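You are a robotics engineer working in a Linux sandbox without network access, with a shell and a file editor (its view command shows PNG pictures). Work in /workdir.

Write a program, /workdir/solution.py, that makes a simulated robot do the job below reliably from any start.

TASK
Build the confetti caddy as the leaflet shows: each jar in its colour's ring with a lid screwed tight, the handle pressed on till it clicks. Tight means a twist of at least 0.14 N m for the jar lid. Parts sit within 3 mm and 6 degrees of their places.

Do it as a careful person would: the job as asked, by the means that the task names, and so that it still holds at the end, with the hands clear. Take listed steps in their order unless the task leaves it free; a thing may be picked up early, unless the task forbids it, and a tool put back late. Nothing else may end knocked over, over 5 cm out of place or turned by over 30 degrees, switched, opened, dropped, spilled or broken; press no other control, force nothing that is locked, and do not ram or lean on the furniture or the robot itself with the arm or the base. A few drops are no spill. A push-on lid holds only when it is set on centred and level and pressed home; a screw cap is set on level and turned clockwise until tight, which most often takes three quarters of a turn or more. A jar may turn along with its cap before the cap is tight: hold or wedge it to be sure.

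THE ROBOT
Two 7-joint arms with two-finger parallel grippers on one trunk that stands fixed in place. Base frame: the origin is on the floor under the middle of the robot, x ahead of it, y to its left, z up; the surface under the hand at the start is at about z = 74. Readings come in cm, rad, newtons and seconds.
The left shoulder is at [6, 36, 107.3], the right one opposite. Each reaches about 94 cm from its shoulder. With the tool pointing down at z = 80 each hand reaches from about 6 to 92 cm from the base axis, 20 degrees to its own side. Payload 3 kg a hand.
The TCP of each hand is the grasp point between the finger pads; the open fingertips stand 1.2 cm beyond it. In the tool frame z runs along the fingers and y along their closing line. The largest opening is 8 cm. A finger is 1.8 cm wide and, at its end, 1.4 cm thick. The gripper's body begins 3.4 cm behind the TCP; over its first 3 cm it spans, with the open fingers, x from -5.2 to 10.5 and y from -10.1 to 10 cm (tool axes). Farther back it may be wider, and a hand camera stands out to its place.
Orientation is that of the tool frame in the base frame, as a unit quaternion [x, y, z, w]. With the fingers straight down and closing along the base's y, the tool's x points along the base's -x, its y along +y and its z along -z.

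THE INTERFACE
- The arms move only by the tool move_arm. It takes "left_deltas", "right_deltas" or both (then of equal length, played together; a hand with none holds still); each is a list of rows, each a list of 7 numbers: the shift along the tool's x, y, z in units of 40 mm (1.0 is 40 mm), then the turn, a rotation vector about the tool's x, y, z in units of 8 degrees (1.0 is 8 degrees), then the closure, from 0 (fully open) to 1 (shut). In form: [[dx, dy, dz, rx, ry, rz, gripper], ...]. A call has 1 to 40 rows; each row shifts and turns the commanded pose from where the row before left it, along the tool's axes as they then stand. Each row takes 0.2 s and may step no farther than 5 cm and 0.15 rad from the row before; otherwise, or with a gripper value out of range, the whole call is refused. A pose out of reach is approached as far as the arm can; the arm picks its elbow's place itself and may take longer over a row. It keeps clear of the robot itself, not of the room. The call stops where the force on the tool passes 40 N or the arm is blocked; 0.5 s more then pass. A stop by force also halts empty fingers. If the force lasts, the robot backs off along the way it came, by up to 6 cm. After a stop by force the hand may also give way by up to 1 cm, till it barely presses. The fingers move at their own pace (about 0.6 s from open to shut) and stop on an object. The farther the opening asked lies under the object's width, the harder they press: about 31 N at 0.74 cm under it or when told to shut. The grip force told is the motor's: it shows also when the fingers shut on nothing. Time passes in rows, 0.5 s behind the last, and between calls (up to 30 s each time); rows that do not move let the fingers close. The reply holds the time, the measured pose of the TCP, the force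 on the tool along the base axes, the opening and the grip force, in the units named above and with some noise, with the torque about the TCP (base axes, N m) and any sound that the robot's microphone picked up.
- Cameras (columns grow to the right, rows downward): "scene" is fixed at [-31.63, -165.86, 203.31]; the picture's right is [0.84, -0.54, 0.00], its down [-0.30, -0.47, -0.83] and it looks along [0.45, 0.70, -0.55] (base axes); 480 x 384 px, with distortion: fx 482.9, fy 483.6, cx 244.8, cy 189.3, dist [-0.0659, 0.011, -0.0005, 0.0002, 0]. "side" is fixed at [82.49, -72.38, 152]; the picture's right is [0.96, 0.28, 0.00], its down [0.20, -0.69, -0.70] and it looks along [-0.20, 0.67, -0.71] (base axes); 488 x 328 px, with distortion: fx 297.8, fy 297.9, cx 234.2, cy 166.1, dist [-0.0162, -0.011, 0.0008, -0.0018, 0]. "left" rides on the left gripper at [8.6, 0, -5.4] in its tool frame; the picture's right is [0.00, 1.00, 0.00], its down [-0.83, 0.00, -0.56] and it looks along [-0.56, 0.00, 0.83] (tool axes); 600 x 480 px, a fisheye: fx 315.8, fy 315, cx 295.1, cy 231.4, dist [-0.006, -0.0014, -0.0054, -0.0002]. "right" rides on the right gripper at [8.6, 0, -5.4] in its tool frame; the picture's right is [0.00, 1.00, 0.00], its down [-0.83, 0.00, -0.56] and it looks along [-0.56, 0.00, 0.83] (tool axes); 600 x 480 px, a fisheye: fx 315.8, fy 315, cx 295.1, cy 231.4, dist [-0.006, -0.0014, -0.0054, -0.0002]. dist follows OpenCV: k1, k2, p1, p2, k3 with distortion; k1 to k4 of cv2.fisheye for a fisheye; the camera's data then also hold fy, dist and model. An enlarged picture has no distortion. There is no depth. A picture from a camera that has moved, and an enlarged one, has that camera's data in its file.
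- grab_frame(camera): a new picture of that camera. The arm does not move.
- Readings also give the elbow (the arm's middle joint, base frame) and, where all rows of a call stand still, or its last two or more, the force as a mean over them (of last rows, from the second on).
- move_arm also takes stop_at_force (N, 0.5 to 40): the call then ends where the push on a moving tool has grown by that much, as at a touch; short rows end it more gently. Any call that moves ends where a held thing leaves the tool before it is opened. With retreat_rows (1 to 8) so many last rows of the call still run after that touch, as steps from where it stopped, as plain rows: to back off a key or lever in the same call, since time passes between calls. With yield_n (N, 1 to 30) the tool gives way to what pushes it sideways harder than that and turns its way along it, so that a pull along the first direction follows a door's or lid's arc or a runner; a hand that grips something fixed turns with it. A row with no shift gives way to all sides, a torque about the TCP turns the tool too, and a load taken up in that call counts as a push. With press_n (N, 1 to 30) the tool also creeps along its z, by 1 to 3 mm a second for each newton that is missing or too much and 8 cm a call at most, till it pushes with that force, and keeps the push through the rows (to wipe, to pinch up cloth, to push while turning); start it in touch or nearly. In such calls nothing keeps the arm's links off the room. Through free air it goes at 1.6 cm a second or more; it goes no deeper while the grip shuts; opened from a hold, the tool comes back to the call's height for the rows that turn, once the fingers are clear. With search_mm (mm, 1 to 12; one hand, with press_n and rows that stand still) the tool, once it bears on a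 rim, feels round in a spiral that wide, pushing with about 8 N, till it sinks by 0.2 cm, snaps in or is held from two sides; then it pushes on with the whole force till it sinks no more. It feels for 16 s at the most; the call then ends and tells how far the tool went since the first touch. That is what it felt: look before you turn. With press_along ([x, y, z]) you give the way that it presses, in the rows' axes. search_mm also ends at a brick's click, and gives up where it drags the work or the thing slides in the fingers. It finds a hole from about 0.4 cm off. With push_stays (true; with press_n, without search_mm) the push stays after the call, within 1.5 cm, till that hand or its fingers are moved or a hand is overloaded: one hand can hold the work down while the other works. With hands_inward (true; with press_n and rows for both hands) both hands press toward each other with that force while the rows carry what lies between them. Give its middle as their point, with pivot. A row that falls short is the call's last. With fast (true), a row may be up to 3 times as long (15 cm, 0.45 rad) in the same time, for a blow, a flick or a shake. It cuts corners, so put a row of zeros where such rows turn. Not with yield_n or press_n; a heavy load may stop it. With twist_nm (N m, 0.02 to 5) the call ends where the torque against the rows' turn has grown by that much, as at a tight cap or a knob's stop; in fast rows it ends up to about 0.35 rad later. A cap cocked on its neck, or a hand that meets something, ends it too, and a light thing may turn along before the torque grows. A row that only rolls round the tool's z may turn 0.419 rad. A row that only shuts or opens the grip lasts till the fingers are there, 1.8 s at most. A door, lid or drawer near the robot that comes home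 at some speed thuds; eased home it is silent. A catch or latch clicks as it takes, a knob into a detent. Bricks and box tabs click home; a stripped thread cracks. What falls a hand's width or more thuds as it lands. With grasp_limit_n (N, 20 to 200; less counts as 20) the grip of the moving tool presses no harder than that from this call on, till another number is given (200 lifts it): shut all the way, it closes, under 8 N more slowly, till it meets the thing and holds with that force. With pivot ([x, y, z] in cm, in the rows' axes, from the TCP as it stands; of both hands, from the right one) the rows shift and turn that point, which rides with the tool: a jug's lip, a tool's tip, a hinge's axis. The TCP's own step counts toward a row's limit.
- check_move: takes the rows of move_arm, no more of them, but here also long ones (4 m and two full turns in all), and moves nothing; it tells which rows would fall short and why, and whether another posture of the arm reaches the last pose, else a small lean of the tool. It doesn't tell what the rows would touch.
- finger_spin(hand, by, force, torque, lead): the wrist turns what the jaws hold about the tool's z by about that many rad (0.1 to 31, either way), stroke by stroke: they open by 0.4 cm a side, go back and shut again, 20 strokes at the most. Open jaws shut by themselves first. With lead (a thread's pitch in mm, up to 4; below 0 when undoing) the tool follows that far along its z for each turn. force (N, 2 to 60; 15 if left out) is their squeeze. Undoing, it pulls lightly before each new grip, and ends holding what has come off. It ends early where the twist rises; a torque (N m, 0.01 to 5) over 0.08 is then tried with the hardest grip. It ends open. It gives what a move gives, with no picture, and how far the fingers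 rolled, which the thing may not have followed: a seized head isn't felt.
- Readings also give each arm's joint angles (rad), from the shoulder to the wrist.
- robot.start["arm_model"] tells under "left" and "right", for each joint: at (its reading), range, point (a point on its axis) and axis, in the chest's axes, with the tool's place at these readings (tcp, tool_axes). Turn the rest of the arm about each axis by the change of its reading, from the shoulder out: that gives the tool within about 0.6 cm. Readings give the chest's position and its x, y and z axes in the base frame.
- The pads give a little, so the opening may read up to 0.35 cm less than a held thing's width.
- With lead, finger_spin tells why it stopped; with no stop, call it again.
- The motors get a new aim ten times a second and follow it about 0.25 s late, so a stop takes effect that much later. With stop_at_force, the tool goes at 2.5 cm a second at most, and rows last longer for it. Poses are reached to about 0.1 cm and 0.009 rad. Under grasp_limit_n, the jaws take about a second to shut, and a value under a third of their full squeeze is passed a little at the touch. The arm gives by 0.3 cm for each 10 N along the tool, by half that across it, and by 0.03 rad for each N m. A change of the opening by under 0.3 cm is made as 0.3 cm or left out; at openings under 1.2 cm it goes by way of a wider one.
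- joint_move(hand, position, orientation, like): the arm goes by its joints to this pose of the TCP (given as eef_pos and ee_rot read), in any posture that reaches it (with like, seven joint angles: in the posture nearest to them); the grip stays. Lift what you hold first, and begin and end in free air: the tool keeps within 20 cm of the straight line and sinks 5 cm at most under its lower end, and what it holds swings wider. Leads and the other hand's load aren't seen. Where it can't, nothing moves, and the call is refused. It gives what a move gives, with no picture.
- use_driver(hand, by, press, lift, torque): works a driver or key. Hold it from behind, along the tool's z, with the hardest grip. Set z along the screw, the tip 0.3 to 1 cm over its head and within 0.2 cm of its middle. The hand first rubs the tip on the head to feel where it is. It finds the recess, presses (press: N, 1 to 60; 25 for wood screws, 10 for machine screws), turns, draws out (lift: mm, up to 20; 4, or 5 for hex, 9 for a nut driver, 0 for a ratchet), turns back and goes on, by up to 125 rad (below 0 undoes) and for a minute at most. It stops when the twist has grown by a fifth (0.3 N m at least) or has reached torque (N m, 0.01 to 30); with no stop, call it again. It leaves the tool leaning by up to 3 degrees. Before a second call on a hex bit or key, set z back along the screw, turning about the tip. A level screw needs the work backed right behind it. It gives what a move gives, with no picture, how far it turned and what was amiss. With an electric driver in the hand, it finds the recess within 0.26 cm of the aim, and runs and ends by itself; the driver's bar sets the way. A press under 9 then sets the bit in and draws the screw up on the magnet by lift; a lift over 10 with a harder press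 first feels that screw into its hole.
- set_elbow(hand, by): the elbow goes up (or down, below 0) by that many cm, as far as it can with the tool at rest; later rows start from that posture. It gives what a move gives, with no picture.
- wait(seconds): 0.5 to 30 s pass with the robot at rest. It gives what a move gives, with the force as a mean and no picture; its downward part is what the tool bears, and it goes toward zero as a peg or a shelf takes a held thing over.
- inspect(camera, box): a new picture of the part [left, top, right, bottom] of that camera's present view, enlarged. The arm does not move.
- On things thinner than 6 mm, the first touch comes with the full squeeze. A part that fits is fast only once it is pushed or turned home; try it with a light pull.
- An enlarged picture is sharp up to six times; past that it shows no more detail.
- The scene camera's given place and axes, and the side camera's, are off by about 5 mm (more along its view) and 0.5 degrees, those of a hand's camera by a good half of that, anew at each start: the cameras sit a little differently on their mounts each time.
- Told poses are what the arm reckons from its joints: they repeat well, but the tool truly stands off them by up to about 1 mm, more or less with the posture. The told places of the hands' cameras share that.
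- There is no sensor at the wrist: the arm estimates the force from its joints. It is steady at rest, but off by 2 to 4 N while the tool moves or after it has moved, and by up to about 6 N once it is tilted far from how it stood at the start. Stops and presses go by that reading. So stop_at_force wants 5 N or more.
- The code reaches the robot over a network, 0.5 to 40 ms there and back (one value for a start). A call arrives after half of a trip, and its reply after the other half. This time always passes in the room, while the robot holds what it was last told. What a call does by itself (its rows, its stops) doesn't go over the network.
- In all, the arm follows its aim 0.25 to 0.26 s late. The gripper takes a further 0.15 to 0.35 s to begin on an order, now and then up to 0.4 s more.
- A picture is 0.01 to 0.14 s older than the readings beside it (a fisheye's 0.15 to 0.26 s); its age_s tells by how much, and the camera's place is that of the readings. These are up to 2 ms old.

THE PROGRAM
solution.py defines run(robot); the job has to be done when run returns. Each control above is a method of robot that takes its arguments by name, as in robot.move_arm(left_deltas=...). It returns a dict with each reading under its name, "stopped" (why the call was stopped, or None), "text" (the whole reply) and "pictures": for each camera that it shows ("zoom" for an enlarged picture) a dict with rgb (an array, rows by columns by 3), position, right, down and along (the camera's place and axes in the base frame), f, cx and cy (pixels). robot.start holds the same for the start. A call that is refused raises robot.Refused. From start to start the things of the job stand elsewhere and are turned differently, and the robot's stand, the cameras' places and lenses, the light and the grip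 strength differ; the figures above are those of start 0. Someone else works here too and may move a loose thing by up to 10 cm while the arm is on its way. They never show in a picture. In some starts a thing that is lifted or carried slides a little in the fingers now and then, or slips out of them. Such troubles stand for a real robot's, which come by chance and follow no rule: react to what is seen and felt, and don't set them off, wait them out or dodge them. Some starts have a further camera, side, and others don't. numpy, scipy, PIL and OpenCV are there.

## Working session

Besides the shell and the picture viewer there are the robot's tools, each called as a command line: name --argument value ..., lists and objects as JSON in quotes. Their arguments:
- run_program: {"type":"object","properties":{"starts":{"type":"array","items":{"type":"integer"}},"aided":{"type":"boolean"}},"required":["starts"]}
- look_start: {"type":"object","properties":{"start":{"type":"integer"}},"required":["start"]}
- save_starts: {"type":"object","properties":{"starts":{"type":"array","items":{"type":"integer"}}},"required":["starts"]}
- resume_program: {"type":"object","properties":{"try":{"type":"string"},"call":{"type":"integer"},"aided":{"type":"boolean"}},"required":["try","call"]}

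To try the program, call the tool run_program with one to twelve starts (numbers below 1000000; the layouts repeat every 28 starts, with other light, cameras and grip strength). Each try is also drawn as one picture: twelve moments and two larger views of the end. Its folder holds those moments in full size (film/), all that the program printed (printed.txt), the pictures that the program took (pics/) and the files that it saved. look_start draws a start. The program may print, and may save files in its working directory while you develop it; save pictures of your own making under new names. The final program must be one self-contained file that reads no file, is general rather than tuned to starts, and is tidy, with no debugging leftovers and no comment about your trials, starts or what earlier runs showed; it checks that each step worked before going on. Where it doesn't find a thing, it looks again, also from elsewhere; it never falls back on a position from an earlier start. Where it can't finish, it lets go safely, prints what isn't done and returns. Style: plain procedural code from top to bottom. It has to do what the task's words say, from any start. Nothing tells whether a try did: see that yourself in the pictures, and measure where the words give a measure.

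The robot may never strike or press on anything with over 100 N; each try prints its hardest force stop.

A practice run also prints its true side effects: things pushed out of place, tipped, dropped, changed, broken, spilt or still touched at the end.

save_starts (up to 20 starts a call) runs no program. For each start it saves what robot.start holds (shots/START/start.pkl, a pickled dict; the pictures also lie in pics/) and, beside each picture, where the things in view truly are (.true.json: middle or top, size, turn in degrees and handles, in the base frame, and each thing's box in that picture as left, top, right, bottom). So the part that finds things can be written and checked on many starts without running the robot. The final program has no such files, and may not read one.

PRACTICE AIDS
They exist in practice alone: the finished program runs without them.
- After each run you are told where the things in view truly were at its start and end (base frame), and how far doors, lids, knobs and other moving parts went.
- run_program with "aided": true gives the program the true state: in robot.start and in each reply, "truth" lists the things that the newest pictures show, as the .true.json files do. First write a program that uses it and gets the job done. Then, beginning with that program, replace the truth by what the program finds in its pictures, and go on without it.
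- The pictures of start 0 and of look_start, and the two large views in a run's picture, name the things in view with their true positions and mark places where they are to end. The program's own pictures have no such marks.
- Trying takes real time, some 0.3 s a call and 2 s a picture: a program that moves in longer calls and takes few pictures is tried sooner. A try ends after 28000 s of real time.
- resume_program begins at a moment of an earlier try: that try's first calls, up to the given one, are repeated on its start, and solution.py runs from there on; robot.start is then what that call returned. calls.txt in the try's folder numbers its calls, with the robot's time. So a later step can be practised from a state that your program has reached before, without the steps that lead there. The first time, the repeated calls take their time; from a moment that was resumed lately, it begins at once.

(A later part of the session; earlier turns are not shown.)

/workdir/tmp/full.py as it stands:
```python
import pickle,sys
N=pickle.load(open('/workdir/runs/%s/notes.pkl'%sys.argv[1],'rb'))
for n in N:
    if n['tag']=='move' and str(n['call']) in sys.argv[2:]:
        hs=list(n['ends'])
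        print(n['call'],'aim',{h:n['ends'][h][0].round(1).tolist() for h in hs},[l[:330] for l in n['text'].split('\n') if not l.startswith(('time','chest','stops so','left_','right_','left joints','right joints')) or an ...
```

run_program --starts '[1,12,15,3,5,22,24,20]' --aided true

```text
start 1: the program ran to its end; ended at 1599 s after 744 calls; force stops 0; side effects: none; picture: runs/033_start1/film.png
truly, at the start (base frame, cm): wooden pillar middle [60.9, 33.8, 77.5], turned -90.0 degrees; wooden pillar middle [60.9, 28.6, 77.5], turned -90.0 degrees; wooden pillar middle [60.9, 23.4, 77.5], turned -90.0 degrees; wooden pillar middle [59.9, 8.2, 77.2], turned -56.0 degrees; well plate middle [74.4, 25.0, 77.4], turned -90.0 degrees; white confetti jar middle [77.6, -33.7, 79.2], turned 0.0 degrees; gold confetti jar middle [52.9, -24.3, 79.2], turned -6.0 degrees; silver confetti jar middle [75.5, -25.9, 79.2], turned -168.0 degrees; pink confetti jar middle [69.8, -30.8, 79.2], turned -94.0 degrees; blue confetti jar middle [87.7, -21.8, 77.2], turned 119.0 degrees; green confetti jar middle [68.1, -36.1, 79.2], turned -9.0 degrees; confetti scoop middle [53.6, 27.5, 80.0], turned -90.0 degrees; picker pen middle [53.6, 33.5, 80.4], turned -90.0 degrees; jar lid middle [47.9, -36.7, 75.2], turned 48.0 degrees; jar lid middle [53.6, -33.7, 75.5], turned 90.0 degrees; jar lid middle [53.6, -41.9, 75.5], turned 90.0 degrees
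truly, at the end (base frame, cm): wooden pillar middle [64.5, 6.3, 78.1], turned 45.0 degrees; wooden pillar middle [64.2, -15.1, 78.1], turned 123.0 degrees; wooden pillar middle [73.4, 5.4, 78.1], turned -14.0 degrees; wooden pillar middle [73.3, -14.2, 78.1], turned -84.0 degrees; well plate middle [68.8, -4.4, 81.0], turned -91.0 degrees; white confetti jar middle [65.6, 1.8, 81.0], turned -10.0 degrees; gold confetti jar middle [65.4, -4.4, 81.0], turned 77.0 degrees; silver confetti jar middle [65.3, -10.7, 81.0], turned -94.0 degrees; pink confetti jar middle [72.3, 1.8, 81.0], turned 31.0 degrees; blue confetti jar middle [72.2, -4.4, 81.0], turned -123.0 degrees; green confetti jar middle [72.1, -10.7, 81.0], turned -70.0 degrees; confetti scoop middle [69.0, 6.3, 80.8], turned 149.0 degrees; picker pen middle [68.7, -14.9, 81.2], turned -164.0 degrees; jar lid middle [65.3, -10.7, 85.2], turned -151.0 degrees; jar lid middle [72.1, -10.7, 85.2], turned -120.0 degrees; jar lid middle [65.4, -4.4, 85.2], turned -49.0 degrees
The caddy is built.
sim 1599 real 2508 calls 744

start 12: the program ran to its end; ended at 1785 s after 915 calls; force stops 0; side effects: none; picture: runs/033_start12/film.png
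truly, at the start (base frame, cm): wooden pillar middle [60.9, 33.8, 77.5], turned -90.0 degrees; wooden pillar middle [60.9, 28.6, 77.5], turned -90.0 degrees; wooden pillar middle [58.5, 22.3, 77.2], turned 108.0 degrees; wooden pillar middle [84.8, -6.4, 74.8], turned -82.0 degrees; well plate middle [74.4, 25.0, 77.4], turned -90.0 degrees; white confetti jar middle [79.3, -33.1, 79.2], turned -141.0 degrees; gold confetti jar middle [54.6, -20.0, 79.2], turned 103.0 degrees; silver confetti jar middle [77.6, -41.9, 79.2], turned 0.0 degrees; pink confetti jar middle [68.4, -41.9, 79.2], turned -143.0 degrees; blue confetti jar middle [77.3, -21.4, 79.2], turned -1.0 degrees; green confetti jar middle [69.3, -31.8, 79.2], turned -142.0 degrees; confetti scoop middle [53.6, 27.5, 80.0], turned -90.0 degrees; picker pen middle [53.6, 33.5, 80.4], turned -90.0 degrees; jar lid middle [47.8, -36.7, 75.2], turned 134.0 degrees; jar lid middle [62.0, -34.8, 75.5], turned 88.0 degrees; jar lid middle [54.3, -40.0, 75.5], turned 24.0 degrees
truly, at the end (base frame, cm): wooden pillar middle [64.2, -15.1, 78.1], turned -58.0 degrees; wooden pillar middle [73.3, 5.3, 78.1], turned 138.0 degrees; wooden pillar middle [73.2, -14.3, 78.1], turned 6.0 degrees; wooden pillar middle [64.3, 6.3, 78.1], turned 18.0 degrees; well plate middle [68.7, -4.4, 81.0], turned -91.0 degrees; white confetti jar middle [65.4, 1.9, 81.0], turned -129.0 degrees; gold confetti jar middle [65.3, -4.4, 81.0], turned 86.0 degrees; silver confetti jar middle [65.2, -10.4, 81.0], turned 9.0 degrees; pink confetti jar middle [72.2, 1.7, 81.0], turned -141.0 degrees; blue confetti jar middle [72.1, -4.5, 81.0], turned 86.0 degrees; green confetti jar middle [71.9, -10.7, 81.0], turned -118.0 degrees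; confetti scoop middle [68.9, 6.2, 80.8], turned 149.0 degrees; picker pen middle [55.6, 31.9, 81.1], turned 152.0 degrees; jar lid middle [65.3, -4.4, 85.2], turned -19.0 degrees; jar lid middle [72.1, -4.5, 85.2], turned -18.0 degrees; jar lid middle [65.4, 1.9, 85.2], turned -94.0 degrees
Looking again: the pen did not go home
Looking again: the fingers missed the pen
Looking again: no part for the pen is in sight and in reach
Looking again: the fingers met something beside the pen
Looking again: the fingers missed the pen
Looking again: the fingers missed the pen
Not done: pen, handle
sim 1784 real 2796 calls 915

start 15: the program ran to its end; ended at 1555 s after 798 calls; force stops 0; side effects: none; picture: runs/033_start15/film.png
truly, at the start (base frame, cm): wooden pillar middle [60.9, 43.8, 77.5], turned -90.0 degrees; wooden pillar middle [60.9, 38.6, 77.5], turned -90.0 degrees; wooden pillar middle [57.3, 32.4, 77.2], turned 65.0 degrees; wooden pillar middle [81.0, 19.2, 77.2], turned -148.0 degrees; well plate middle [74.4, 35.0, 77.4], turned -90.0 degrees; white confetti jar middle [73.1, -13.2, 79.2], turned -30.0 degrees; gold confetti jar middle [81.0, -13.0, 79.2], turned -178.0 degrees; silver confetti jar middle [77.6, -31.9, 79.2], turned 0.0 degrees; pink confetti jar middle [69.0, -28.1, 79.2], turned -10.0 degrees; blue confetti jar middle [57.1, -9.5, 79.2], turned -6.0 degrees; green confetti jar middle [67.0, -21.2, 79.2], turned -14.0 degrees; confetti scoop middle [53.6, 37.5, 80.0], turned -90.0 degrees; picker pen middle [53.6, 43.5, 80.4], turned -90.0 degrees; jar lid middle [48.2, -23.5, 75.3], turned -17.0 degrees; jar lid middle [54.7, -22.8, 75.5], turned -170.0 degrees; jar lid middle [53.6, -31.9, 75.5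], turned 90.0 degrees
truly, at the end (base frame, cm): wooden pillar middle [64.4, 16.2, 78.1], turned 45.0 degrees; wooden pillar middle [64.4, -5.2, 78.1], turned -100.0 degrees; wooden pillar middle [73.5, 15.3, 78.1], turned 80.0 degrees; wooden pillar middle [73.4, -4.3, 78.1], turned -160.0 degrees; well plate middle [68.9, 5.5, 81.0], turned -90.0 degrees; white confetti jar middle [65.4, 11.7, 81.0], turned -100.0 degrees; gold confetti jar middle [65.5, 5.5, 81.0], turned -96.0 degrees; silver confetti jar middle [65.6, -0.6, 81.0], turned 60.0 degrees; pink confetti jar middle [72.3, 11.8, 81.0], turned -166.0 degrees; blue confetti jar middle [72.3, 5.5, 81.0], turned -3.0 degrees; green confetti jar middle [72.4, -0.6, 81.0], turned 22.0 degrees; confetti scoop middle [69.0, 16.2, 80.8], turned 150.0 degrees; picker pen middle [68.9, -5.1, 81.2], turned 174.0 degrees; jar lid middle [65.6, -0.6, 85.2], turned 160.0 degrees; jar lid middle [72.3, 11.8, 85.2], turned 61.0 degrees; jar lid middle [65.4, 11.7, 85.2], turned -93.0 degrees
Looking again: the blue jar did not go home
Looking again: the left arm did not get to its aim: stopped in row 9 (left hand): the held thing left the tool; the commanded pose is now the 
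The caddy is built.
sim 1555 real 2428 calls 798

start 3: the program ran to its end; ended at 1630 s after 890 calls; force stops 1, the hardest at 40 N; side effects: none; picture: runs/033_start3/film.png
truly, at the start (base frame, cm): wooden pillar middle [52.3, 40.0, 77.2], turned -171.0 degrees; wooden pillar middle [59.4, 38.7, 77.2], turned -18.0 degrees; wooden pillar middle [55.9, 38.4, 77.5], turned -90.0 degrees; wooden pillar middle [46.7, 26.8, 77.2], turned 70.0 degrees; well plate middle [69.4, 40.0, 77.4], turned -90.0 degrees; white confetti jar middle [72.6, -18.7, 79.2], turned 0.0 degrees; gold confetti jar middle [69.3, -5.7, 79.2], turned -170.0 degrees; silver confetti jar middle [72.6, -26.9, 79.2], turned 0.0 degrees; pink confetti jar middle [63.4, -21.2, 79.2], turned 151.0 degrees; blue confetti jar middle [81.6, -4.9, 77.9], turned 70.0 degrees; green confetti jar middle [57.1, -31.3, 79.2], turned 156.0 degrees; confetti scoop middle [48.6, 42.5, 80.0], turned -90.0 degrees; picker pen middle [48.6, 48.5, 80.4], turned -90.0 degrees; jar lid middle [44.5, -7.7, 75.5], turned 56.0 degrees; jar lid middle [48.6, -18.7, 75.5], turned 90.0 degrees; jar lid middle [49.2, -25.0, 75.5], turned -167.0 degrees
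truly, at the end (base frame, cm): wooden pillar middle [59.3, -0.2, 78.1], turned -96.0 degrees; wooden pillar middle [68.3, 0.7, 78.1], turned 107.0 degrees; wooden pillar middle [68.3, 20.3, 78.1], turned -101.0 degrees; wooden pillar middle [59.3, 21.2, 78.1], turned 3.0 degrees; well plate middle [63.8, 10.5, 81.0], turned -90.0 degrees; white confetti jar middle [60.5, 16.7, 81.0], turned 0.0 degrees; gold confetti jar middle [60.5, 10.5, 81.0], turned -124.0 degrees; silver confetti jar middle [60.4, 4.3, 81.0], turned 44.0 degrees; pink confetti jar middle [67.2, 16.6, 81.0], turned -33.0 degrees; blue confetti jar middle [14.2, 14.2, 6.4], turned 144.0 degrees; green confetti jar middle [67.2, 4.3, 81.0], turned 156.0 degrees; confetti scoop middle [48.3, 42.8, 80.0], turned -90.0 degrees; picker pen middle [48.6, 48.5, 80.4], turned -90.0 degrees; jar lid middle [44.5, -7.7, 75.5], turned 56.0 degrees; jar lid middle [48.6, -18.7, 75.5], turned 90.0 degrees; jar lid middle [49.2, -25.0, 75.5], turned -167.0 degrees
Looking again: the right arm did not get to its aim: stopped in row 17 (right hand): the held thing left the tool; the commanded pose is now th
Looking again: the pillar did not come along
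Looking again: the pillar did not stay where it was put
Looking again: the pillar did not stay where it was put
Looking again: the right arm did not get to its aim: stopped in row 16 (right hand): the held thing left the tool; the commanded pose is now th
Looking again: the blue jar has slipped in the fingers
Looking again: no part for the blue jar is in sight and in reach
Looking again: no part for the blue jar is in sight and in reach
Looking again: no part for the blue jar is in sight and in reach
Looking again: no part for the blue jar is in sight and in reach
Not done: blue jar, blue lid, green lid, white lid, gold lid, silver lid, scoop, pen, handle
sim 1630 real 2502 calls 890

start 5: the program ran to its end; ended at 1646 s after 825 calls; force stops 0; side effects: none; picture: runs/033_start5/film.png
truly, at the start (base frame, cm): wooden pillar middle [67.8, 33.4, 77.2], turned 65.0 degrees; wooden pillar middle [70.9, 38.6, 77.5], turned -90.0 degrees; wooden pillar middle [75.3, 32.2, 77.2], turned 20.0 degrees; wooden pillar middle [61.8, -0.6, 77.2], turned 16.0 degrees; well plate middle [84.4, 35.0, 77.4], turned -90.0 degrees; white confetti jar middle [88.9, -21.9, 79.2], turned -43.0 degrees; gold confetti jar middle [83.6, -15.4, 79.2], turned -171.0 degrees; silver confetti jar middle [87.5, -33.2, 79.2], turned -25.0 degrees; pink confetti jar middle [77.1, -35.3, 79.2], turned 90.0 degrees; blue confetti jar middle [88.9, -8.5, 79.2], turned 157.0 degrees; green confetti jar middle [79.4, -25.7, 79.2], turned 57.0 degrees; confetti scoop middle [63.6, 37.5, 80.0], turned -90.0 degrees; picker pen middle [63.6, 43.5, 80.4], turned -90.0 degrees; jar lid middle [66.0, -8.7, 75.5], turned -28.0 degrees; jar lid middle [63.6, -23.7, 75.5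], turned 90.0 degrees; jar lid middle [63.6, -31.9, 75.5], turned 90.0 degrees
truly, at the end (base frame, cm): wooden pillar middle [74.3, -5.2, 78.1], turned -24.0 degrees; wooden pillar middle [74.3, 16.2, 78.1], turned 79.0 degrees; wooden pillar middle [83.2, 15.3, 78.1], turned 21.0 degrees; wooden pillar middle [83.3, -4.2, 78.1], turned 17.0 degrees; well plate middle [78.8, 5.5, 81.0], turned -90.0 degrees; white confetti jar middle [75.4, 11.7, 81.0], turned 24.0 degrees; gold confetti jar middle [75.4, 5.4, 81.0], turned -107.0 degrees; silver confetti jar middle [75.4, -0.7, 81.0], turned -23.0 degrees; pink confetti jar middle [82.2, 11.7, 81.0], turned 57.0 degrees; blue confetti jar middle [82.2, 5.5, 81.0], turned 173.0 degrees; green confetti jar middle [82.3, -0.6, 81.0], turned 93.0 degrees; confetti scoop middle [78.8, 16.2, 80.8], turned 151.0 degrees; picker pen middle [78.8, -5.0, 81.2], turned -59.0 degrees; jar lid middle [82.2, 11.7, 85.2], turned 13.0 degrees; jar lid middle [75.4, 11.7, 85.2], turned 145.0 degrees; jar lid middle [75.4, -0.7, 85.2], turned -156.0 degrees
Looking again: the white jar did not come along
The caddy is built.
sim 1646 real 2622 calls 825

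start 22: the program ran to its end; ended at 1600 s after 785 calls; force stops 0; side effects: none; picture: runs/033_start22/film.png
truly, at the start (base frame, cm): wooden pillar middle [51.4, 28.7, 77.2], turned 117.0 degrees; wooden pillar middle [55.9, 33.6, 77.5], turned -90.0 degrees; wooden pillar middle [55.9, 28.4, 77.5], turned -90.0 degrees; wooden pillar middle [41.4, 42.2, 74.8], turned 77.0 degrees; well plate middle [69.4, 30.0, 77.4], turned -90.0 degrees; white confetti jar middle [74.2, -28.2, 79.2], turned 11.0 degrees; gold confetti jar middle [65.4, -17.2, 79.2], turned 145.0 degrees; silver confetti jar middle [72.6, -36.9, 79.2], turned 0.0 degrees; pink confetti jar middle [64.4, -36.9, 79.2], turned 0.0 degrees; blue confetti jar middle [76.3, -17.3, 79.2], turned -63.0 degrees; green confetti jar middle [66.8, -25.0, 79.2], turned -64.0 degrees; confetti scoop middle [48.6, 32.5, 80.0], turned -90.0 degrees; picker pen middle [48.6, 38.5, 80.4], turned -90.0 degrees; jar lid middle [42.1, -14.3, 74.7], turned 177.0 degrees; jar lid middle [51.8, -30.7, 75.5], turned 61.0 degrees; jar lid middle [48.6, -36.9, 75.5], turned 90.0 degrees
truly, at the end (base frame, cm): wooden pillar middle [68.5, 10.2, 78.1], turned 131.0 degrees; wooden pillar middle [59.4, -10.2, 78.1], turned 78.0 degrees; wooden pillar middle [68.4, -9.4, 78.1], turned 33.0 degrees; wooden pillar middle [59.5, 11.2, 78.1], turned 27.0 degrees; well plate middle [64.0, 0.5, 81.0], turned -91.0 degrees; white confetti jar middle [60.6, 6.6, 81.0], turned -12.0 degrees; gold confetti jar middle [60.5, 0.4, 81.0], turned 162.0 degrees; silver confetti jar middle [60.5, -5.7, 81.0], turned 15.0 degrees; pink confetti jar middle [67.3, 6.6, 81.0], turned 63.0 degrees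; blue confetti jar middle [67.4, 0.4, 81.0], turned 155.0 degrees; green confetti jar middle [67.3, -5.8, 81.0], turned 4.0 degrees; confetti scoop middle [64.1, 11.1, 80.8], turned 149.0 degrees; picker pen middle [63.9, -10.2, 81.2], turned 179.0 degrees; jar lid middle [67.3, 6.6, 85.2], turned -45.0 degrees; jar lid middle [60.6, 6.6, 85.2], turned -96.0 degrees; jar lid middle [60.5, -5.7, 85.2], turned -92.0 degrees
Looking again: the fingers missed the pillar
Looking again: the fingers missed the pillar
The caddy is built.
sim 1600 real 2372 calls 785

start 24: the program ran to its end; ended at 1705 s after 804 calls; force stops 0; side effects: none; picture: runs/033_start24/film.png
truly, at the start (base frame, cm): wooden pillar middle [55.9, 43.8, 77.5], turned -90.0 degrees; wooden pillar middle [59.1, 34.2, 77.2], turned -150.0 degrees; wooden pillar middle [51.1, 33.2, 75.6], turned -95.0 degrees; wooden pillar middle [52.6, 27.6, 77.2], turned -162.0 degrees; well plate middle [69.4, 35.0, 77.4], turned -90.0 degrees; white confetti jar middle [72.6, -23.7, 79.2], turned 0.0 degrees; gold confetti jar middle [68.1, -15.5, 79.2], turned 1.0 degrees; silver confetti jar middle [72.6, -31.9, 79.2], turned 0.0 degrees; pink confetti jar middle [67.0, -31.5, 79.2], turned -177.0 degrees; blue confetti jar middle [81.2, -15.1, 76.3], turned 89.0 degrees; green confetti jar middle [65.9, -25.5, 79.2], turned 107.0 degrees; confetti scoop middle [48.6, 37.5, 80.0], turned -90.0 degrees; picker pen middle [48.6, 43.5, 80.4], turned -90.0 degrees; jar lid middle [41.8, -25.9, 74.7], turned -59.0 degrees; jar lid middle [50.2, -24.6, 75.5], turned -59.0 degrees; jar lid middle [49.2, -34.6, 75.5], turned -1.0 degrees
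truly, at the end (base frame, cm): wooden pillar middle [59.4, -5.3, 78.1], turned 49.0 degrees; wooden pillar middle [68.2, 15.3, 78.1], turned -168.0 degrees; wooden pillar middle [59.2, 16.1, 78.1], turned 114.0 degrees; wooden pillar middle [68.4, -4.3, 78.1], turned 50.0 degrees; well plate middle [63.8, 5.4, 81.0], turned -89.0 degrees; white confetti jar middle [60.2, 11.6, 81.0], turned 164.0 degrees; gold confetti jar middle [60.3, 5.4, 81.0], turned -90.0 degrees; silver confetti jar middle [60.5, -0.9, 81.0], turned -127.0 degrees; pink confetti jar middle [67.0, 11.7, 81.0], turned 1.0 degrees; blue confetti jar middle [67.1, 5.5, 81.0], turned 70.0 degrees; green confetti jar middle [67.3, -0.7, 81.0], turned -10.0 degrees; confetti scoop middle [63.7, 16.0, 80.8], turned 151.0 degrees; picker pen middle [63.9, -5.1, 81.2], turned -179.0 degrees; jar lid middle [60.2, 11.6, 85.2], turned -179.0 degrees; jar lid middle [67.3, -0.7, 85.2], turned 48.0 degrees; jar lid middle [60.5, -0.9, 85.2], turned 143.0 degrees
Looking again: the pillar did not stay where it was put
Looking again: the lid is not where it was
The caddy is built.
sim 1705 real 2698 calls 804

start 20: the program ran to its end; ended at 1646 s after 839 calls; force stops 1, the hardest at 40 N; side effects: none; picture: runs/033_start20/film.png
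truly, at the start (base frame, cm): wooden pillar middle [70.9, 48.8, 77.5], turned -90.0 degrees; wooden pillar middle [70.9, 43.6, 77.5], turned -90.0 degrees; wooden pillar middle [75.8, 36.9, 77.2], turned 168.0 degrees; wooden pillar middle [57.8, 46.7, 76.4], turned -62.0 degrees; well plate middle [84.4, 40.0, 77.4], turned -90.0 degrees; white confetti jar middle [89.6, -12.9, 79.2], turned 80.0 degrees; gold confetti jar middle [90.3, -4.2, 79.2], turned 68.0 degrees; silver confetti jar middle [90.4, -24.7, 79.2], turned 0.0 degrees; pink confetti jar middle [81.6, -31.5, 79.2], turned 28.0 degrees; blue confetti jar middle [70.9, -7.4, 79.2], turned -155.0 degrees; green confetti jar middle [80.8, -21.4, 79.2], turned 140.0 degrees; confetti scoop middle [63.6, 42.5, 80.0], turned -90.0 degrees; picker pen middle [63.6, 48.5, 80.4], turned -90.0 degrees; jar lid middle [78.5, -8.1, 75.5], turned 131.0 degrees; jar lid middle [63.6, -18.7, 75.5], turned 90.0 degrees; jar lid middle [66.0, -30.6, 75.5], turned -15.0 degrees
truly, at the end (base frame, cm): wooden pillar middle [74.5, -0.3, 78.1], turned -42.0 degrees; wooden pillar middle [83.3, 20.3, 78.1], turned 77.0 degrees; wooden pillar middle [83.5, 0.7, 78.1], turned 93.0 degrees; wooden pillar middle [74.3, 21.2, 78.1], turned -76.0 degrees; well plate middle [78.9, 10.5, 81.0], turned -89.0 degrees; white confetti jar middle [75.4, 16.7, 81.0], turned -179.0 degrees; gold confetti jar middle [75.6, 10.5, 81.0], turned 79.0 degrees; silver confetti jar middle [75.6, 4.1, 81.0], turned -126.0 degrees; pink confetti jar middle [82.3, 16.7, 81.0], turned 142.0 degrees; blue confetti jar middle [82.3, 10.5, 81.0], turned -152.0 degrees; green confetti jar middle [82.3, 4.3, 81.0], turned 160.0 degrees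; confetti scoop middle [78.7, 21.1, 80.8], turned 151.0 degrees; picker pen middle [78.9, -0.1, 81.2], turned -73.0 degrees; jar lid middle [82.3, 16.7, 85.2], turned -13.0 degrees; jar lid middle [82.3, 10.5, 85.2], turned -150.0 degrees; jar lid middle [75.6, 10.5, 85.2], turned -138.0 degrees
Looking again: the lid is not where it was
The caddy is built.
sim 1646 real 2595 calls 839
```

```bash
cd /workdir && python tmp/sum.py 033; cat tmp/notes.py; cat tmp/show.py
```

```text
033_start1 done 21 searches 3 time 1599 The caddy is built.
033_start3 done 11 searches 8 time 1629 Not done: blue jar, blue lid, green lid, white lid, gold lid, silver lid, scoop, pen, hand 
    c61 after 0: the right arm did not get to its aim: stopped in row 17 (right hand): the held thing left the tool; the comman 
    c98 after 0: the pillar did not come along 
    c191 after 2: the pillar did not stay where it was put 
    c249 after 2: the pillar did not stay where it was put 
    c375 1 (right hand): the force on the tool passed its limit at 40 N  
    c565 heard: thud 
    c565 after 11: the right arm did not get to its aim: stopped in row 16 (right hand): the held thing left the tool; the comman 
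    c623 heard: thud 
    c624 heard: thud, thud 
    c630 after 11: the blue jar has slipped in the fingers 
    c692 survey has 19 
    c692 after 11: no part for the blue jar is in sight and in reach 
    c755 survey has 19 
    c755 after 11: no part for the blue jar is in sight and in reach 
    c819 survey has 19 
    c819 after 11: no part for the blue jar is in sight and in reach 
    c884 survey has 19 
    c884 after 11: no part for the blue jar is in sight and in reach
033_start5 done 21 searches 5 time 1646 The caddy is built. 
    c530 after 14: the white jar did not come along
033_start12 done 18 searches 8 time 1784 Not done: pen, handle 
    c649 after 18: the pen did not go home 
    c696 after 18: the fingers missed the pen 
    c761 survey has 19 
    c761 after 18: no part for the pen is in sight and in reach 
    c835 after 18: the fingers met something beside the pen 
    c872 after 18: the fingers missed the pen 
    c909 after 18: the fingers missed the pen
033_start15 done 20 searches 9 time 1554 The caddy is built. 
    c404 after 12: the blue jar did not go home 
    c719 heard: thud 
    c719 after 18: the left arm did not get to its aim: stopped in row 9 (left hand): the held thing left the tool; the commanded
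033_start20 done 21 searches 3 time 1645 The caddy is built. 
    c55 after 0: the lid is not where it was 
    c247 1 (left hand): the force on the tool passed its limit at 40 N 
033_start22 done 21 searches 2 time 1600 The caddy is built. 
    c117 after 3: the fingers missed the pillar 
    c155 after 3: the fingers missed the pillar
033_start24 done 20 searches 9 time 1705 The caddy is built. 
    c70 after 0: the pillar did not stay where it was put 
    c454 after 12: the lid is not where it was
import sys,pickle,numpy as np
from scipy.spatial.transform import Rotation
np.set_printoptions(precision=2,suppress=True,linewidth=200)
d=sys.argv[1]; lo,hi=(int(sys.argv[2]),int(sys.argv[3])) if len(sys.argv)>3 else (0,10**9); tags=sys.argv[4].split(',') if len(sys.argv)>4 else None
N=pickle.load(open('runs/%s/notes.pkl'%d,'rb'))
ang=lambda a,b: np.degrees(np.arccos(np.clip(a[:,2]@b[:,2],-1,1)))
desc=lambda R:'%d/%d'%(np.degrees(np.arccos(min(1,-R[2,2]))),np.degrees(np.arctan2(-R[1,0],-R[0,0])))
def tru(n,p):
    T=[np.array(c) for _,c,*_ in n.get('truth') or [] if c is not None]
    if not T: return ''
    c=min(T,key=lambda c:np.linalg.norm(c-p)); return ' err%s'%(p-c) if np.linalg.norm(p-c)<1.5 else ''
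for n in N:
    t=n['tag']
    if not lo<=n['call']<=hi or (tags and t not in tags) or (not tags and t=='move' and not n['stopped']): continue
    if t=='move': s='%s %s %s'%({h:(n['tools'][h][0]-n['ends'][h][0]).round(2).tolist() for h in n['ends']},{k:v for k,v in n['options'].items() if k!='press_along'},(n['stopped'] or '')[:90])
    elif t=='survey': s=str(n['scene']['base'][0])+' '+' '.join(p['name'][:6]+('*' if p['seat'] else '') for p in n['parts'])
    elif t=='way': w=n['way']; s='%s %s cost %.1f %s>%s to %s arc %d h%.1f'%(n['name'],w['hand'],w['cost'],desc(w['take']),desc(w['give']),w['stop'].get('name'),len(w['arc']),-w['grasp'][0]@w['grasp'][1][:,2])
    elif t in('refit','hold','mark','helper','caddy'): s='%s d%s %.1f° q%.2f seen%.2f pic%d%s'%(n['kind'],n['pose'][0]-n['before'][0],ang(n['pose'][1],n['before'][1]),n['quality'],n.get('seen',1),n['picture'],tru(n,n['pose'][0]))+(' %s'%np.array(n['all']) if 'all' in n else '')
    elif t=='neighbour': s='%s q%.2f'%(n['kind'],n['quality'])
    elif t in('touch','search'): s='%s left %.2f'%(n['name'],n['left'])
    elif t=='seated': s='%s d%s %.1f°%s'%(n['name'],n['pose'][0]-n['seat'][0],ang(n['pose'][1],n['seat'][1]),tru(n,n['seat'][0]))
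    else: s=' '.join('%s=%s'%(k,np.round(v,2) if isinstance(v,float) else str(v)[:300]) for k,v in n.items() if k not in('tag','time','call','picture','truth'))
    print(n['call'],'%ds'%n['time'],t,s)
# show.py run size picture ... : pictures with the fitted model of the notes that used them
exec(open('tmp/dev.py').read()); load_src('00','10','20')
d=sys.argv[1]; size=int(sys.argv[2]); N=notes(d); mounts.update([n for n in N if n['tag']=='survey'][0]['mounts']); ims=[]
for i in map(int,sys.argv[3:]):
    v=any_view(d,i,N)
    ims.append(overlay(v,[(n['kind'],n['pose']) for n in N if n.get('picture')==i and 'kind' in n and n['tag']!='neighbour'],size=size))
save('tmp/m.png',grid(ims,min(len(ims),max(1,1400//size))))
```

View /workdir/runs/033_start3/film.png

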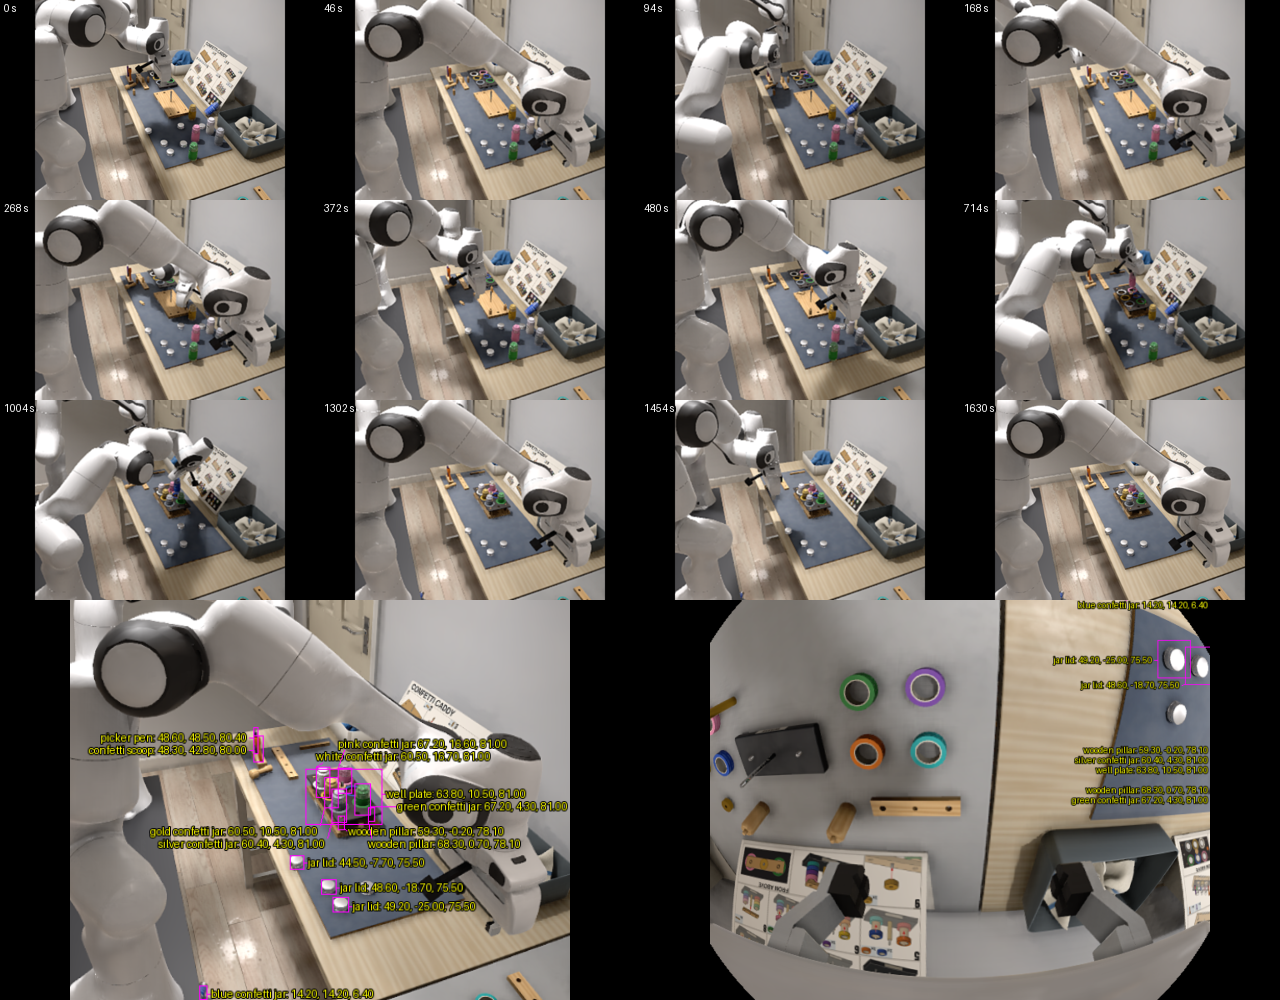

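```bash
cd /workdir && python tmp/notes.py 033_start3 520 632 | grep -v neighbour | cut -c1-220
```

```text
520 1057s hold closed jar d[ 0.12 -0.08 -0.07] 1.8° q0.63 seen0.85 pic204 err[0.18 0.01 0.04] [0.51 0.63 0.65 0.65 0.58 0.59]
522 1066s hold closed jar d[0. 0. 0.] 0.0° q0.52 seen0.85 pic205 err[-0.08 -0.    0.05] [0.52 0.6  0.58]
532 1101s spin text=stops so far: 1, the hardest at 40 N
fingers rolled: 2.409
strokes: 3
stopped: the twist at the wrist rose to the torque asked for stopped=the twist at the wrist rose to the torque asked for
534 1105s spun name=pink jar
538 1110s hold closed jar d[0. 0. 0.] 0.0° q0.40 seen0.74 pic208 err[-0.09 -0.06 -0.23] [0.4  0.58 0.62 0.67 0.63 0.64]
538 1110s spun name=pink jar
544 1125s hold closed jar d[0.03 0.03 0.03] 0.4° q0.71 seen0.84 pic209 err[-0.05  0.01 -0.15] [0.66 0.71 0.7  0.7  0.66]
546 1128s hold closed jar d[0. 0. 0.] 0.0° q0.66 seen0.84 pic210 err[-0.01  0.02 -0.18] [0.66 0.66 0.67 0.66 0.57 0.57]
547 1128s caddy plate d[-0.13  0.06  0.02] 0.0° q0.96 seen0.44 pic211 err[-0.07  0.01 -0.9 ]
547 1128s mark ring d[-0.02  0.03  0.  ] 0.0° q1.00 seen0.62 pic211
549 1137s move {'left': [-0.07, 0.08, 0.54]} {'stop_at_force': 7} stopped in row 30 (left hand): the force on the tool changed by as much as was asked; the 
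549 1137s touch pink jar left -0.06
552 1139s refit closed jar d[ 0.02 -0.05  0.04] 0.5° q0.78 seen1.00 pic212 err[ 0.01 -0.04 -0.12]
552 1139s seated pink jar d[-0.07 -0.02 -0.02] 0.0° err[ 0.09 -0.02 -0.1 ]
552 1139s done name=pink lid
552 1139s way lid right cost 1.1 1/0>0/29 to blue lid arc 20 h0.7
557 1150s refit lid d[-0.07 -0.03 -0.02] 1.8° q0.91 seen1.00 pic214
559 1151s refit lid d[ 0.02 -0.   -0.01] 0.0° q0.90 seen1.00 pic215
564 1159s hold lid d[ 0.05 -0.07  0.01] 0.2° q0.68 seen0.75 pic216 [0.61 0.68 0.7  0.67 0.59 0.65]
565 1163s move {'right': [2.55, -16.49, -0.01]} {} stopped in row 16 (right hand): the held thing left the tool; the commanded pose is now th
565 1163s trouble text=the right arm did not get to its aim: stopped in row 16 (right hand): the held thing left the tool; the commanded pose is now th
591 1187s caddy plate d[ 0.04 -0.03 -0.07] 0.0° q0.97 seen0.34 pic228 err[-0.03 -0.02 -0.97]
591 1187s refit closed jar d[-0.11 -0.    0.04] 0.0° q0.45 seen0.83 pic228 err[ 0.02 -0.06 -0.12]
591 1187s refit jar d[0.1  0.05 0.08] 0.0° q0.56 seen0.70 pic228 err[ 0.07 -0.1  -0.09]
591 1187s refit jar d[0.01 0.05 0.04] 0.0° q0.55 seen0.82 pic228 err[ 0.02 -0.11 -0.13]
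591 1187s refit jar d[ 0.12 -0.01  0.02] 0.0° q0.65 seen0.46 pic228 err[-0.01 -0.1  -0.15]
591 1187s refit jar d[0.07 0.02 0.03] 0.0° q0.67 seen0.16 pic228 err[ 0.08 -0.07 -0.14]
591 1187s refit jar d[0.09 0.1  0.03] 0.0° q0.61 seen0.26 pic228 err[ 0.02 -0.08 -0.14]
591 1187s survey [63.77 10.38 76.43] pillar* pillar* pillar* plate* pink j* blue j* green * gold j* silver* white * pillar* scoop pen lid lid lid lid lid handle
591 1187s way lid right cost 2.7 1/-30>0/0 to blue lid arc 20 h1.0
596 1209s refit lid d[-0.05  0.01  0.01] 1.4° q0.91 seen1.00 pic230
598 1211s refit lid d[0.01 0.01 0.03] 0.0° q0.92 seen1.00 pic231
603 1219s hold lid d[ 0.   -0.06  0.02] 0.2° q0.77 seen0.72 pic232 [0.74 0.77 0.78 0.78 0.77 0.76]
606 1230s hold lid d[-0.1  -0.03 -0.24] 3.5° q0.70 seen0.73 pic233 [0.35 0.59 0.7  0.68 0.63 0.6 ]
607 1230s caddy plate d[-0.    0.12  0.06] 0.0° q0.77 seen0.32 pic234 err[-0.03  0.09 -0.91]
607 1230s mark jar d[ 0.06  0.05 -0.  ] 0.0° q0.67 seen0.95 pic234 err[ 0.03  0.01 -0.11]
609 1234s move {'right': [-0.04, 0.05, 1.12]} {'stop_at_force': 7} stopped in row 9 (right hand): the force on the tool changed by as much as was asked; the 
609 1234s touch blue lid left 0.52
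611 1237s move {'right': [-0.05, 0.04, 0.49]} {'stop_at_force': 7} stopped in row 4 (right hand): the force on the tool changed by as much as was asked; the 
611 1237s search blue lid left -0.11
612 1245s stroke stroke=4.4 drop=0.28
614 1248s hold closed jar d[0.06 0.2  0.07] 2.2° q0.59 seen0.91 pic235 err[ 0.08 -0.08 -0.06] [0.35 0.59 0.61 0.63]
616 1252s hold closed jar d[0. 0. 0.] 0.0° q0.66 seen0.90 pic236 err[ 0.01 -0.14 -0.04] [0.66 0.66 0.67 0.71]
623 1268s move {'right': [0.0, 0.0, 0.0]} {} stopped in row 1 (left hand): the held thing left the tool; the commanded pose is now the 
625 1275s spin text= [0.0, 0.0, 1.0]]
stops so far: 1, the hardest at 40 N
fingers rolled: 0.0
strokes: 0
stopped: the jaws are shut, and hold nothing stopped=the jaws are shut, and hold nothing
627 1276s spun name=blue jar
630 1282s trouble text=the blue jar has slipped in the fingers
```

```bash
cd /workdir && python tmp/notes.py 033_start12 625 915 | grep -v "neighbour\|refit jar\|refit closed" | cut -c1-220
```

```text
625 1360s refit pen d[0.16 0.04 0.01] 0.0° q0.70 seen1.00 pic210 err[0.03 0.1  0.05]
627 1361s refit pen d[-0.02 -0.02  0.02] 0.0° q0.76 seen1.00 pic211 err[0.01 0.07 0.08]
632 1371s hold pen d[-0.01  0.04  0.04] 0.6° q0.85 seen0.70 pic212 err[0.   0.12 0.14] [0.83 0.85 0.88 0.85 0.82 0.82]
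634 1378s hold pen d[0. 0. 0.] 0.0° q0.77 seen0.70 pic213 err[ 0.12 -0.01  0.09] [0.77 0.79 0.81 0.77 0.75 0.78]
635 1378s caddy plate d[-0.1  -0.07 -0.01] 0.0° q0.84 seen0.35 pic214 err[-0.14  0.06 -0.72]
635 1378s mark tool hole d[0.01 0.02 0.  ] 0.0° q0.89 seen1.00 pic214
637 1387s move {'left': [0.01, -0.02, 1.63]} {'stop_at_force': 7} stopped in row 30 (left hand): the force on the tool changed by as much as was asked; the 
637 1387s touch pen left 1.03
640 1398s move {'left': [-0.05, 0.02, 1.62]} {'stop_at_force': 7} stopped in row 5 (left hand): the force on the tool changed by as much as was asked; the c
640 1398s search pen left 1.02
643 1409s move {'left': [0.04, -0.01, 1.61]} {'stop_at_force': 7} stopped in row 5 (left hand): the force on the tool changed by as much as was asked; the c
643 1409s search pen left 1.01
646 1421s move {'left': [0.05, 0.05, 1.61]} {'stop_at_force': 7} stopped in row 5 (left hand): the force on the tool changed by as much as was asked; the c
646 1421s search pen left 1.01
649 1432s move {'left': [-0.01, -0.02, 1.59]} {'stop_at_force': 7} stopped in row 5 (left hand): the force on the tool changed by as much as was asked; the c
649 1432s search pen left 0.99
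649 1432s trouble text=the pen did not go home
653 1436s hold pen d[0. 0. 0.] 0.0° q0.78 seen0.71 pic215 err[0.21 0.03 0.1 ] [0.78 0.81 0.79 0.79 0.78 0.79]
656 1444s hold pen d[0. 0. 0.] 0.0° q0.84 seen0.72 pic216 err[ 0.16 -0.07  0.07] [0.84 0.83 0.87 0.81 0.79 0.78]
658 1449s move {'left': [0.01, 0.01, 2.6]} {'stop_at_force': 7} stopped in row 11 (left hand): the force on the tool changed by as much as was asked; the 
658 1449s touch None left 2.00
661 1451s refit pen d[ 0.05  0.16 -0.  ] 0.1° q0.28 seen1.00 pic217
684 1471s caddy plate d[-0.07 -0.07  0.02] 0.0° q0.97 seen0.32 pic229 err[-0.1  -0.01 -0.7 ]
684 1471s refit scoop d[-0.03  0.06 -0.04] 0.0° q0.77 seen1.00 pic229 err[-0.14  0.05  0.06]
684 1471s survey [68.6  -4.41 76.7 ] plate* scoop* pink j* blue j* green * gold j* white * silver* pillar* pillar* pillar* pillar* pen handle
684 1471s way pen left cost 2.4 32/-32>22/-16 to pen arc 2 h3.2
690 1491s refit pen d[ 0.09 -0.12 -0.  ] 3.3° q0.42 seen1.00 pic231 err[ 0.53 -0.27 -0.42]
692 1492s refit pen d[ 0.45 -0.32  0.01] 1.2° q0.41 seen0.91 pic232 err[ 0.98 -0.59 -0.41]
696 1498s trouble text=the fingers missed the pen
722 1522s caddy plate d[-0.   -0.01  0.02] 0.0° q0.94 seen0.31 pic244 err[-0.1  -0.02 -0.68]
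722 1522s refit scoop d[ 0.06  0.   -0.05] 0.0° q0.74 seen1.00 pic244 err[-0.09 -0.02  0.07]
742 1544s caddy plate d[-0. -0.  0.] 0.0° q0.94 seen0.31 pic256 err[-0.11 -0.02 -0.68]
742 1544s refit scoop d[ 0.13  0.01 -0.04] 0.0° q0.77 seen0.64 pic256 err[-0.03 -0.01  0.08]
761 1566s caddy plate d[ 0.04  0.01 -0.03] 0.0° q0.97 seen0.34 pic268 err[-0.07 -0.01 -0.71]
761 1566s refit scoop d[ 0.07  0.01 -0.03] 0.0° q0.81 seen1.00 pic268 err[-0.02 -0.    0.06]
761 1566s survey [68.63 -4.41 76.69] plate* scoop* pink j* blue j* green * gold j* white * silver* pillar* pillar* pillar* pillar* handle
761 1566s trouble text=no part for the pen is in sight and in reach
787 1604s caddy plate d[-0.03  0.04 -0.03] 0.0° q0.95 seen0.31 pic280 err[-0.09  0.03 -0.74]
787 1604s refit scoop d[-0.02  0.03 -0.02] 0.0° q0.80 seen1.00 pic280 err[-0.17  0.06  0.05]
807 1627s caddy plate d[ 0.  0. -0.] 0.0° q0.96 seen0.32 pic292 err[-0.09  0.04 -0.74]
807 1627s refit scoop d[-0.01  0.03 -0.01] 0.0° q0.82 seen0.64 pic292 err[-0.16  0.07  0.04]
826 1649s caddy plate d[-0.01 -0.02  0.04] 0.0° q0.97 seen0.35 pic304 err[-0.1   0.02 -0.7 ]
826 1649s refit scoop d[ 0.08  0.   -0.03] 0.0° q0.81 seen1.00 pic304 err[-0.07  0.02  0.07]
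826 1649s survey [68.6  -4.38 76.7 ] plate* scoop* pink j* blue j* green * gold j* white * silver* pillar* pillar* pillar* pillar* handle pen
826 1649s way pen left cost 1.8 21/-30>22/-15 to pen arc 2 h3.2
831 1670s refit pen d[ 0.22 -0.12  0.01] 4.4° q0.52 seen1.00 pic306
833 1671s refit pen d[ 0.39 -0.24  0.02] 1.0° q0.64 seen0.88 pic307
835 1675s move {'left': [-0.02, -0.15, 1.72]} {'stop_at_force': 7} stopped in row 9 (left hand): the force on the tool changed by as much as was asked; the c
835 1675s trouble text=the fingers met something beside the pen
861 1698s caddy plate d[ 0.04  0.02 -0.06] 0.0° q0.96 seen0.30 pic319 err[-0.05  0.04 -0.76]
861 1698s refit scoop d[-0.02  0.05  0.  ] 0.0° q0.79 seen1.00 pic319 err[-0.14  0.08  0.05]
861 1698s survey [68.65 -4.36 76.64] plate* scoop* pink j* blue j* green * gold j* white * silver* pillar* pillar* pillar* pillar* pen handle
861 1698s way pen left cost 2.3 31/-33>22/-15 to pen arc 2 h3.2
866 1717s refit pen d[-0.03 -0.03 -0.01] 3.1° q0.39 seen1.00 pic321 err[ 0.44 -0.24 -0.32]
868 1718s refit pen d[ 0.01 -0.01 -0.  ] 1.2° q0.39 seen1.00 pic322 err[ 0.45 -0.25 -0.33]
872 1724s trouble text=the fingers missed the pen
898 1748s caddy plate d[-0.03 -0.03  0.02] 0.0° q0.96 seen0.32 pic334 err[-0.08  0.   -0.73]
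898 1748s refit scoop d[-0.05  0.05 -0.01] 0.0° q0.78 seen1.00 pic334 err[-0.18  0.06  0.06]
898 1748s survey [68.62 -4.4  76.67] plate* scoop* pink j* blue j* green * gold j* white * silver* pillar* pillar* pillar* pillar* pen handle
898 1748s way pen left cost 2.3 32/-33>22/-15 to pen arc 2 h3.2
903 1767s refit pen d[ 0.06 -0.09 -0.  ] 2.8° q0.39 seen1.00 pic336 err[ 0.5  -0.31 -0.38]
905 1768s refit pen d[ 0.6  -0.47  0.01] 3.5° q0.53 seen0.89 pic337 err[ 1.11 -0.78 -0.37]
909 1775s trouble text=the fingers missed the pen
```

```bash
cd /workdir && python tmp/notes.py 033_start3 616 626 move | cut -c1-220; python tmp/full.py 033_start3 621 622 623 624 | cut -c1-900; sed -n 614,628p runs/033_start3/calls.txt | cut -c1-200; python tmp/show.py 033_start3 460 235 236 237 238
```

```text
617 1255s move {'left': [0.0, 0.0, 0.0]} {} 
618 1262s move {'left': [-0.0, -0.07, -0.03]} {} 
620 1263s move {'left': [-0.05, -0.0, -0.02]} {} 
621 1265s move {'left': [0.08, 0.05, 0.07]} {'stop_at_force': 8} 
622 1267s move {'left': [-0.01, -0.01, -0.01]} {} 
623 1268s move {'right': [0.0, 0.0, 0.0]} {} stopped in row 1 (left hand): the held thing left the tool; the commanded pose is now the 
624 1270s move {'right': [-0.02, 0.03, -0.01]} {} 
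626 1276s move {'right': [0.02, 0.01, -0.0]} {} 
621 aim {'left': [51.9, 1.5, 94.7]} ['left_eef_pos: [51.94, 1.54, 94.81]', 'left_ee_rot: [0.431, 0.54, -0.453, 0.564]', 'left_ft_force: [0.5, 0.9, -1.0]', 'left_gripper_width: 5.99', 'left_joint angles: [0.038, 0.368, 0.325, 2.382, 2.077, 1.309, -2.845]']
622 aim {'left': [51.9, 1.5, 94.8]} ['left_eef_pos: [51.93, 1.53, 94.8]', 'left_ee_rot: [0.431, 0.54, -0.453, 0.563]', 'left_ft_force: [1.3, 0.8, -1.0]', 'left_gripper_width: 3.61', 'left_joint angles: [0.038, 0.368, 0.326, 2.382, 2.077, 1.307, -2.843]']
623 aim {'right': [51.8, 1.3, 102.2]} ['right_eef_pos: [51.76, 1.31, 102.22]', 'right_ee_rot: [0.002, 1.0, 0.009, 0.007]', 'right_ft_force: [-0.7, 0.5, -0.3]', 'right_gripper_width: 5.62', 'right_joint angles: [0.661, 0.162, 0.023, 1.997, 0.003, 0.96, 0.684]', 'heard: thud', 'stopped in row 1 (left hand): the held thing left the tool; the commanded pose is now the measured one']
624 aim {'right': [51.9, 1.3, 101.9]} ['right_eef_pos: [51.87, 1.32, 101.89]', 'right_ee_rot: [0.002, 1.0, -0.001, 0.004]', 'right_ft_force: [-0.3, 0.4, 0.2]', 'right_gripper_width: 5.62', 'right_joint angles: [0.663, 0.178, 0.021, 1.979, -0.01, 0.981, 0.695]', 'heard: thud, thud']
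614 1248.8 s inspect
615 1252.9 s move_arm
616 1252.9 s inspect
617 1255.3 s move_arm
618 1262.1 s move_arm
619 1262.2 s inspect
620 1263.3 s move_arm
621 1265.9 s move_arm
622 1267.5 s move_arm
623 1268.9 s move_arm
624 1270.3 s move_arm
625 1275.1 s finger_spin
626 1276.5 s move_arm
627 1276.5 s inspect
628 1279.5 s move_arm
```

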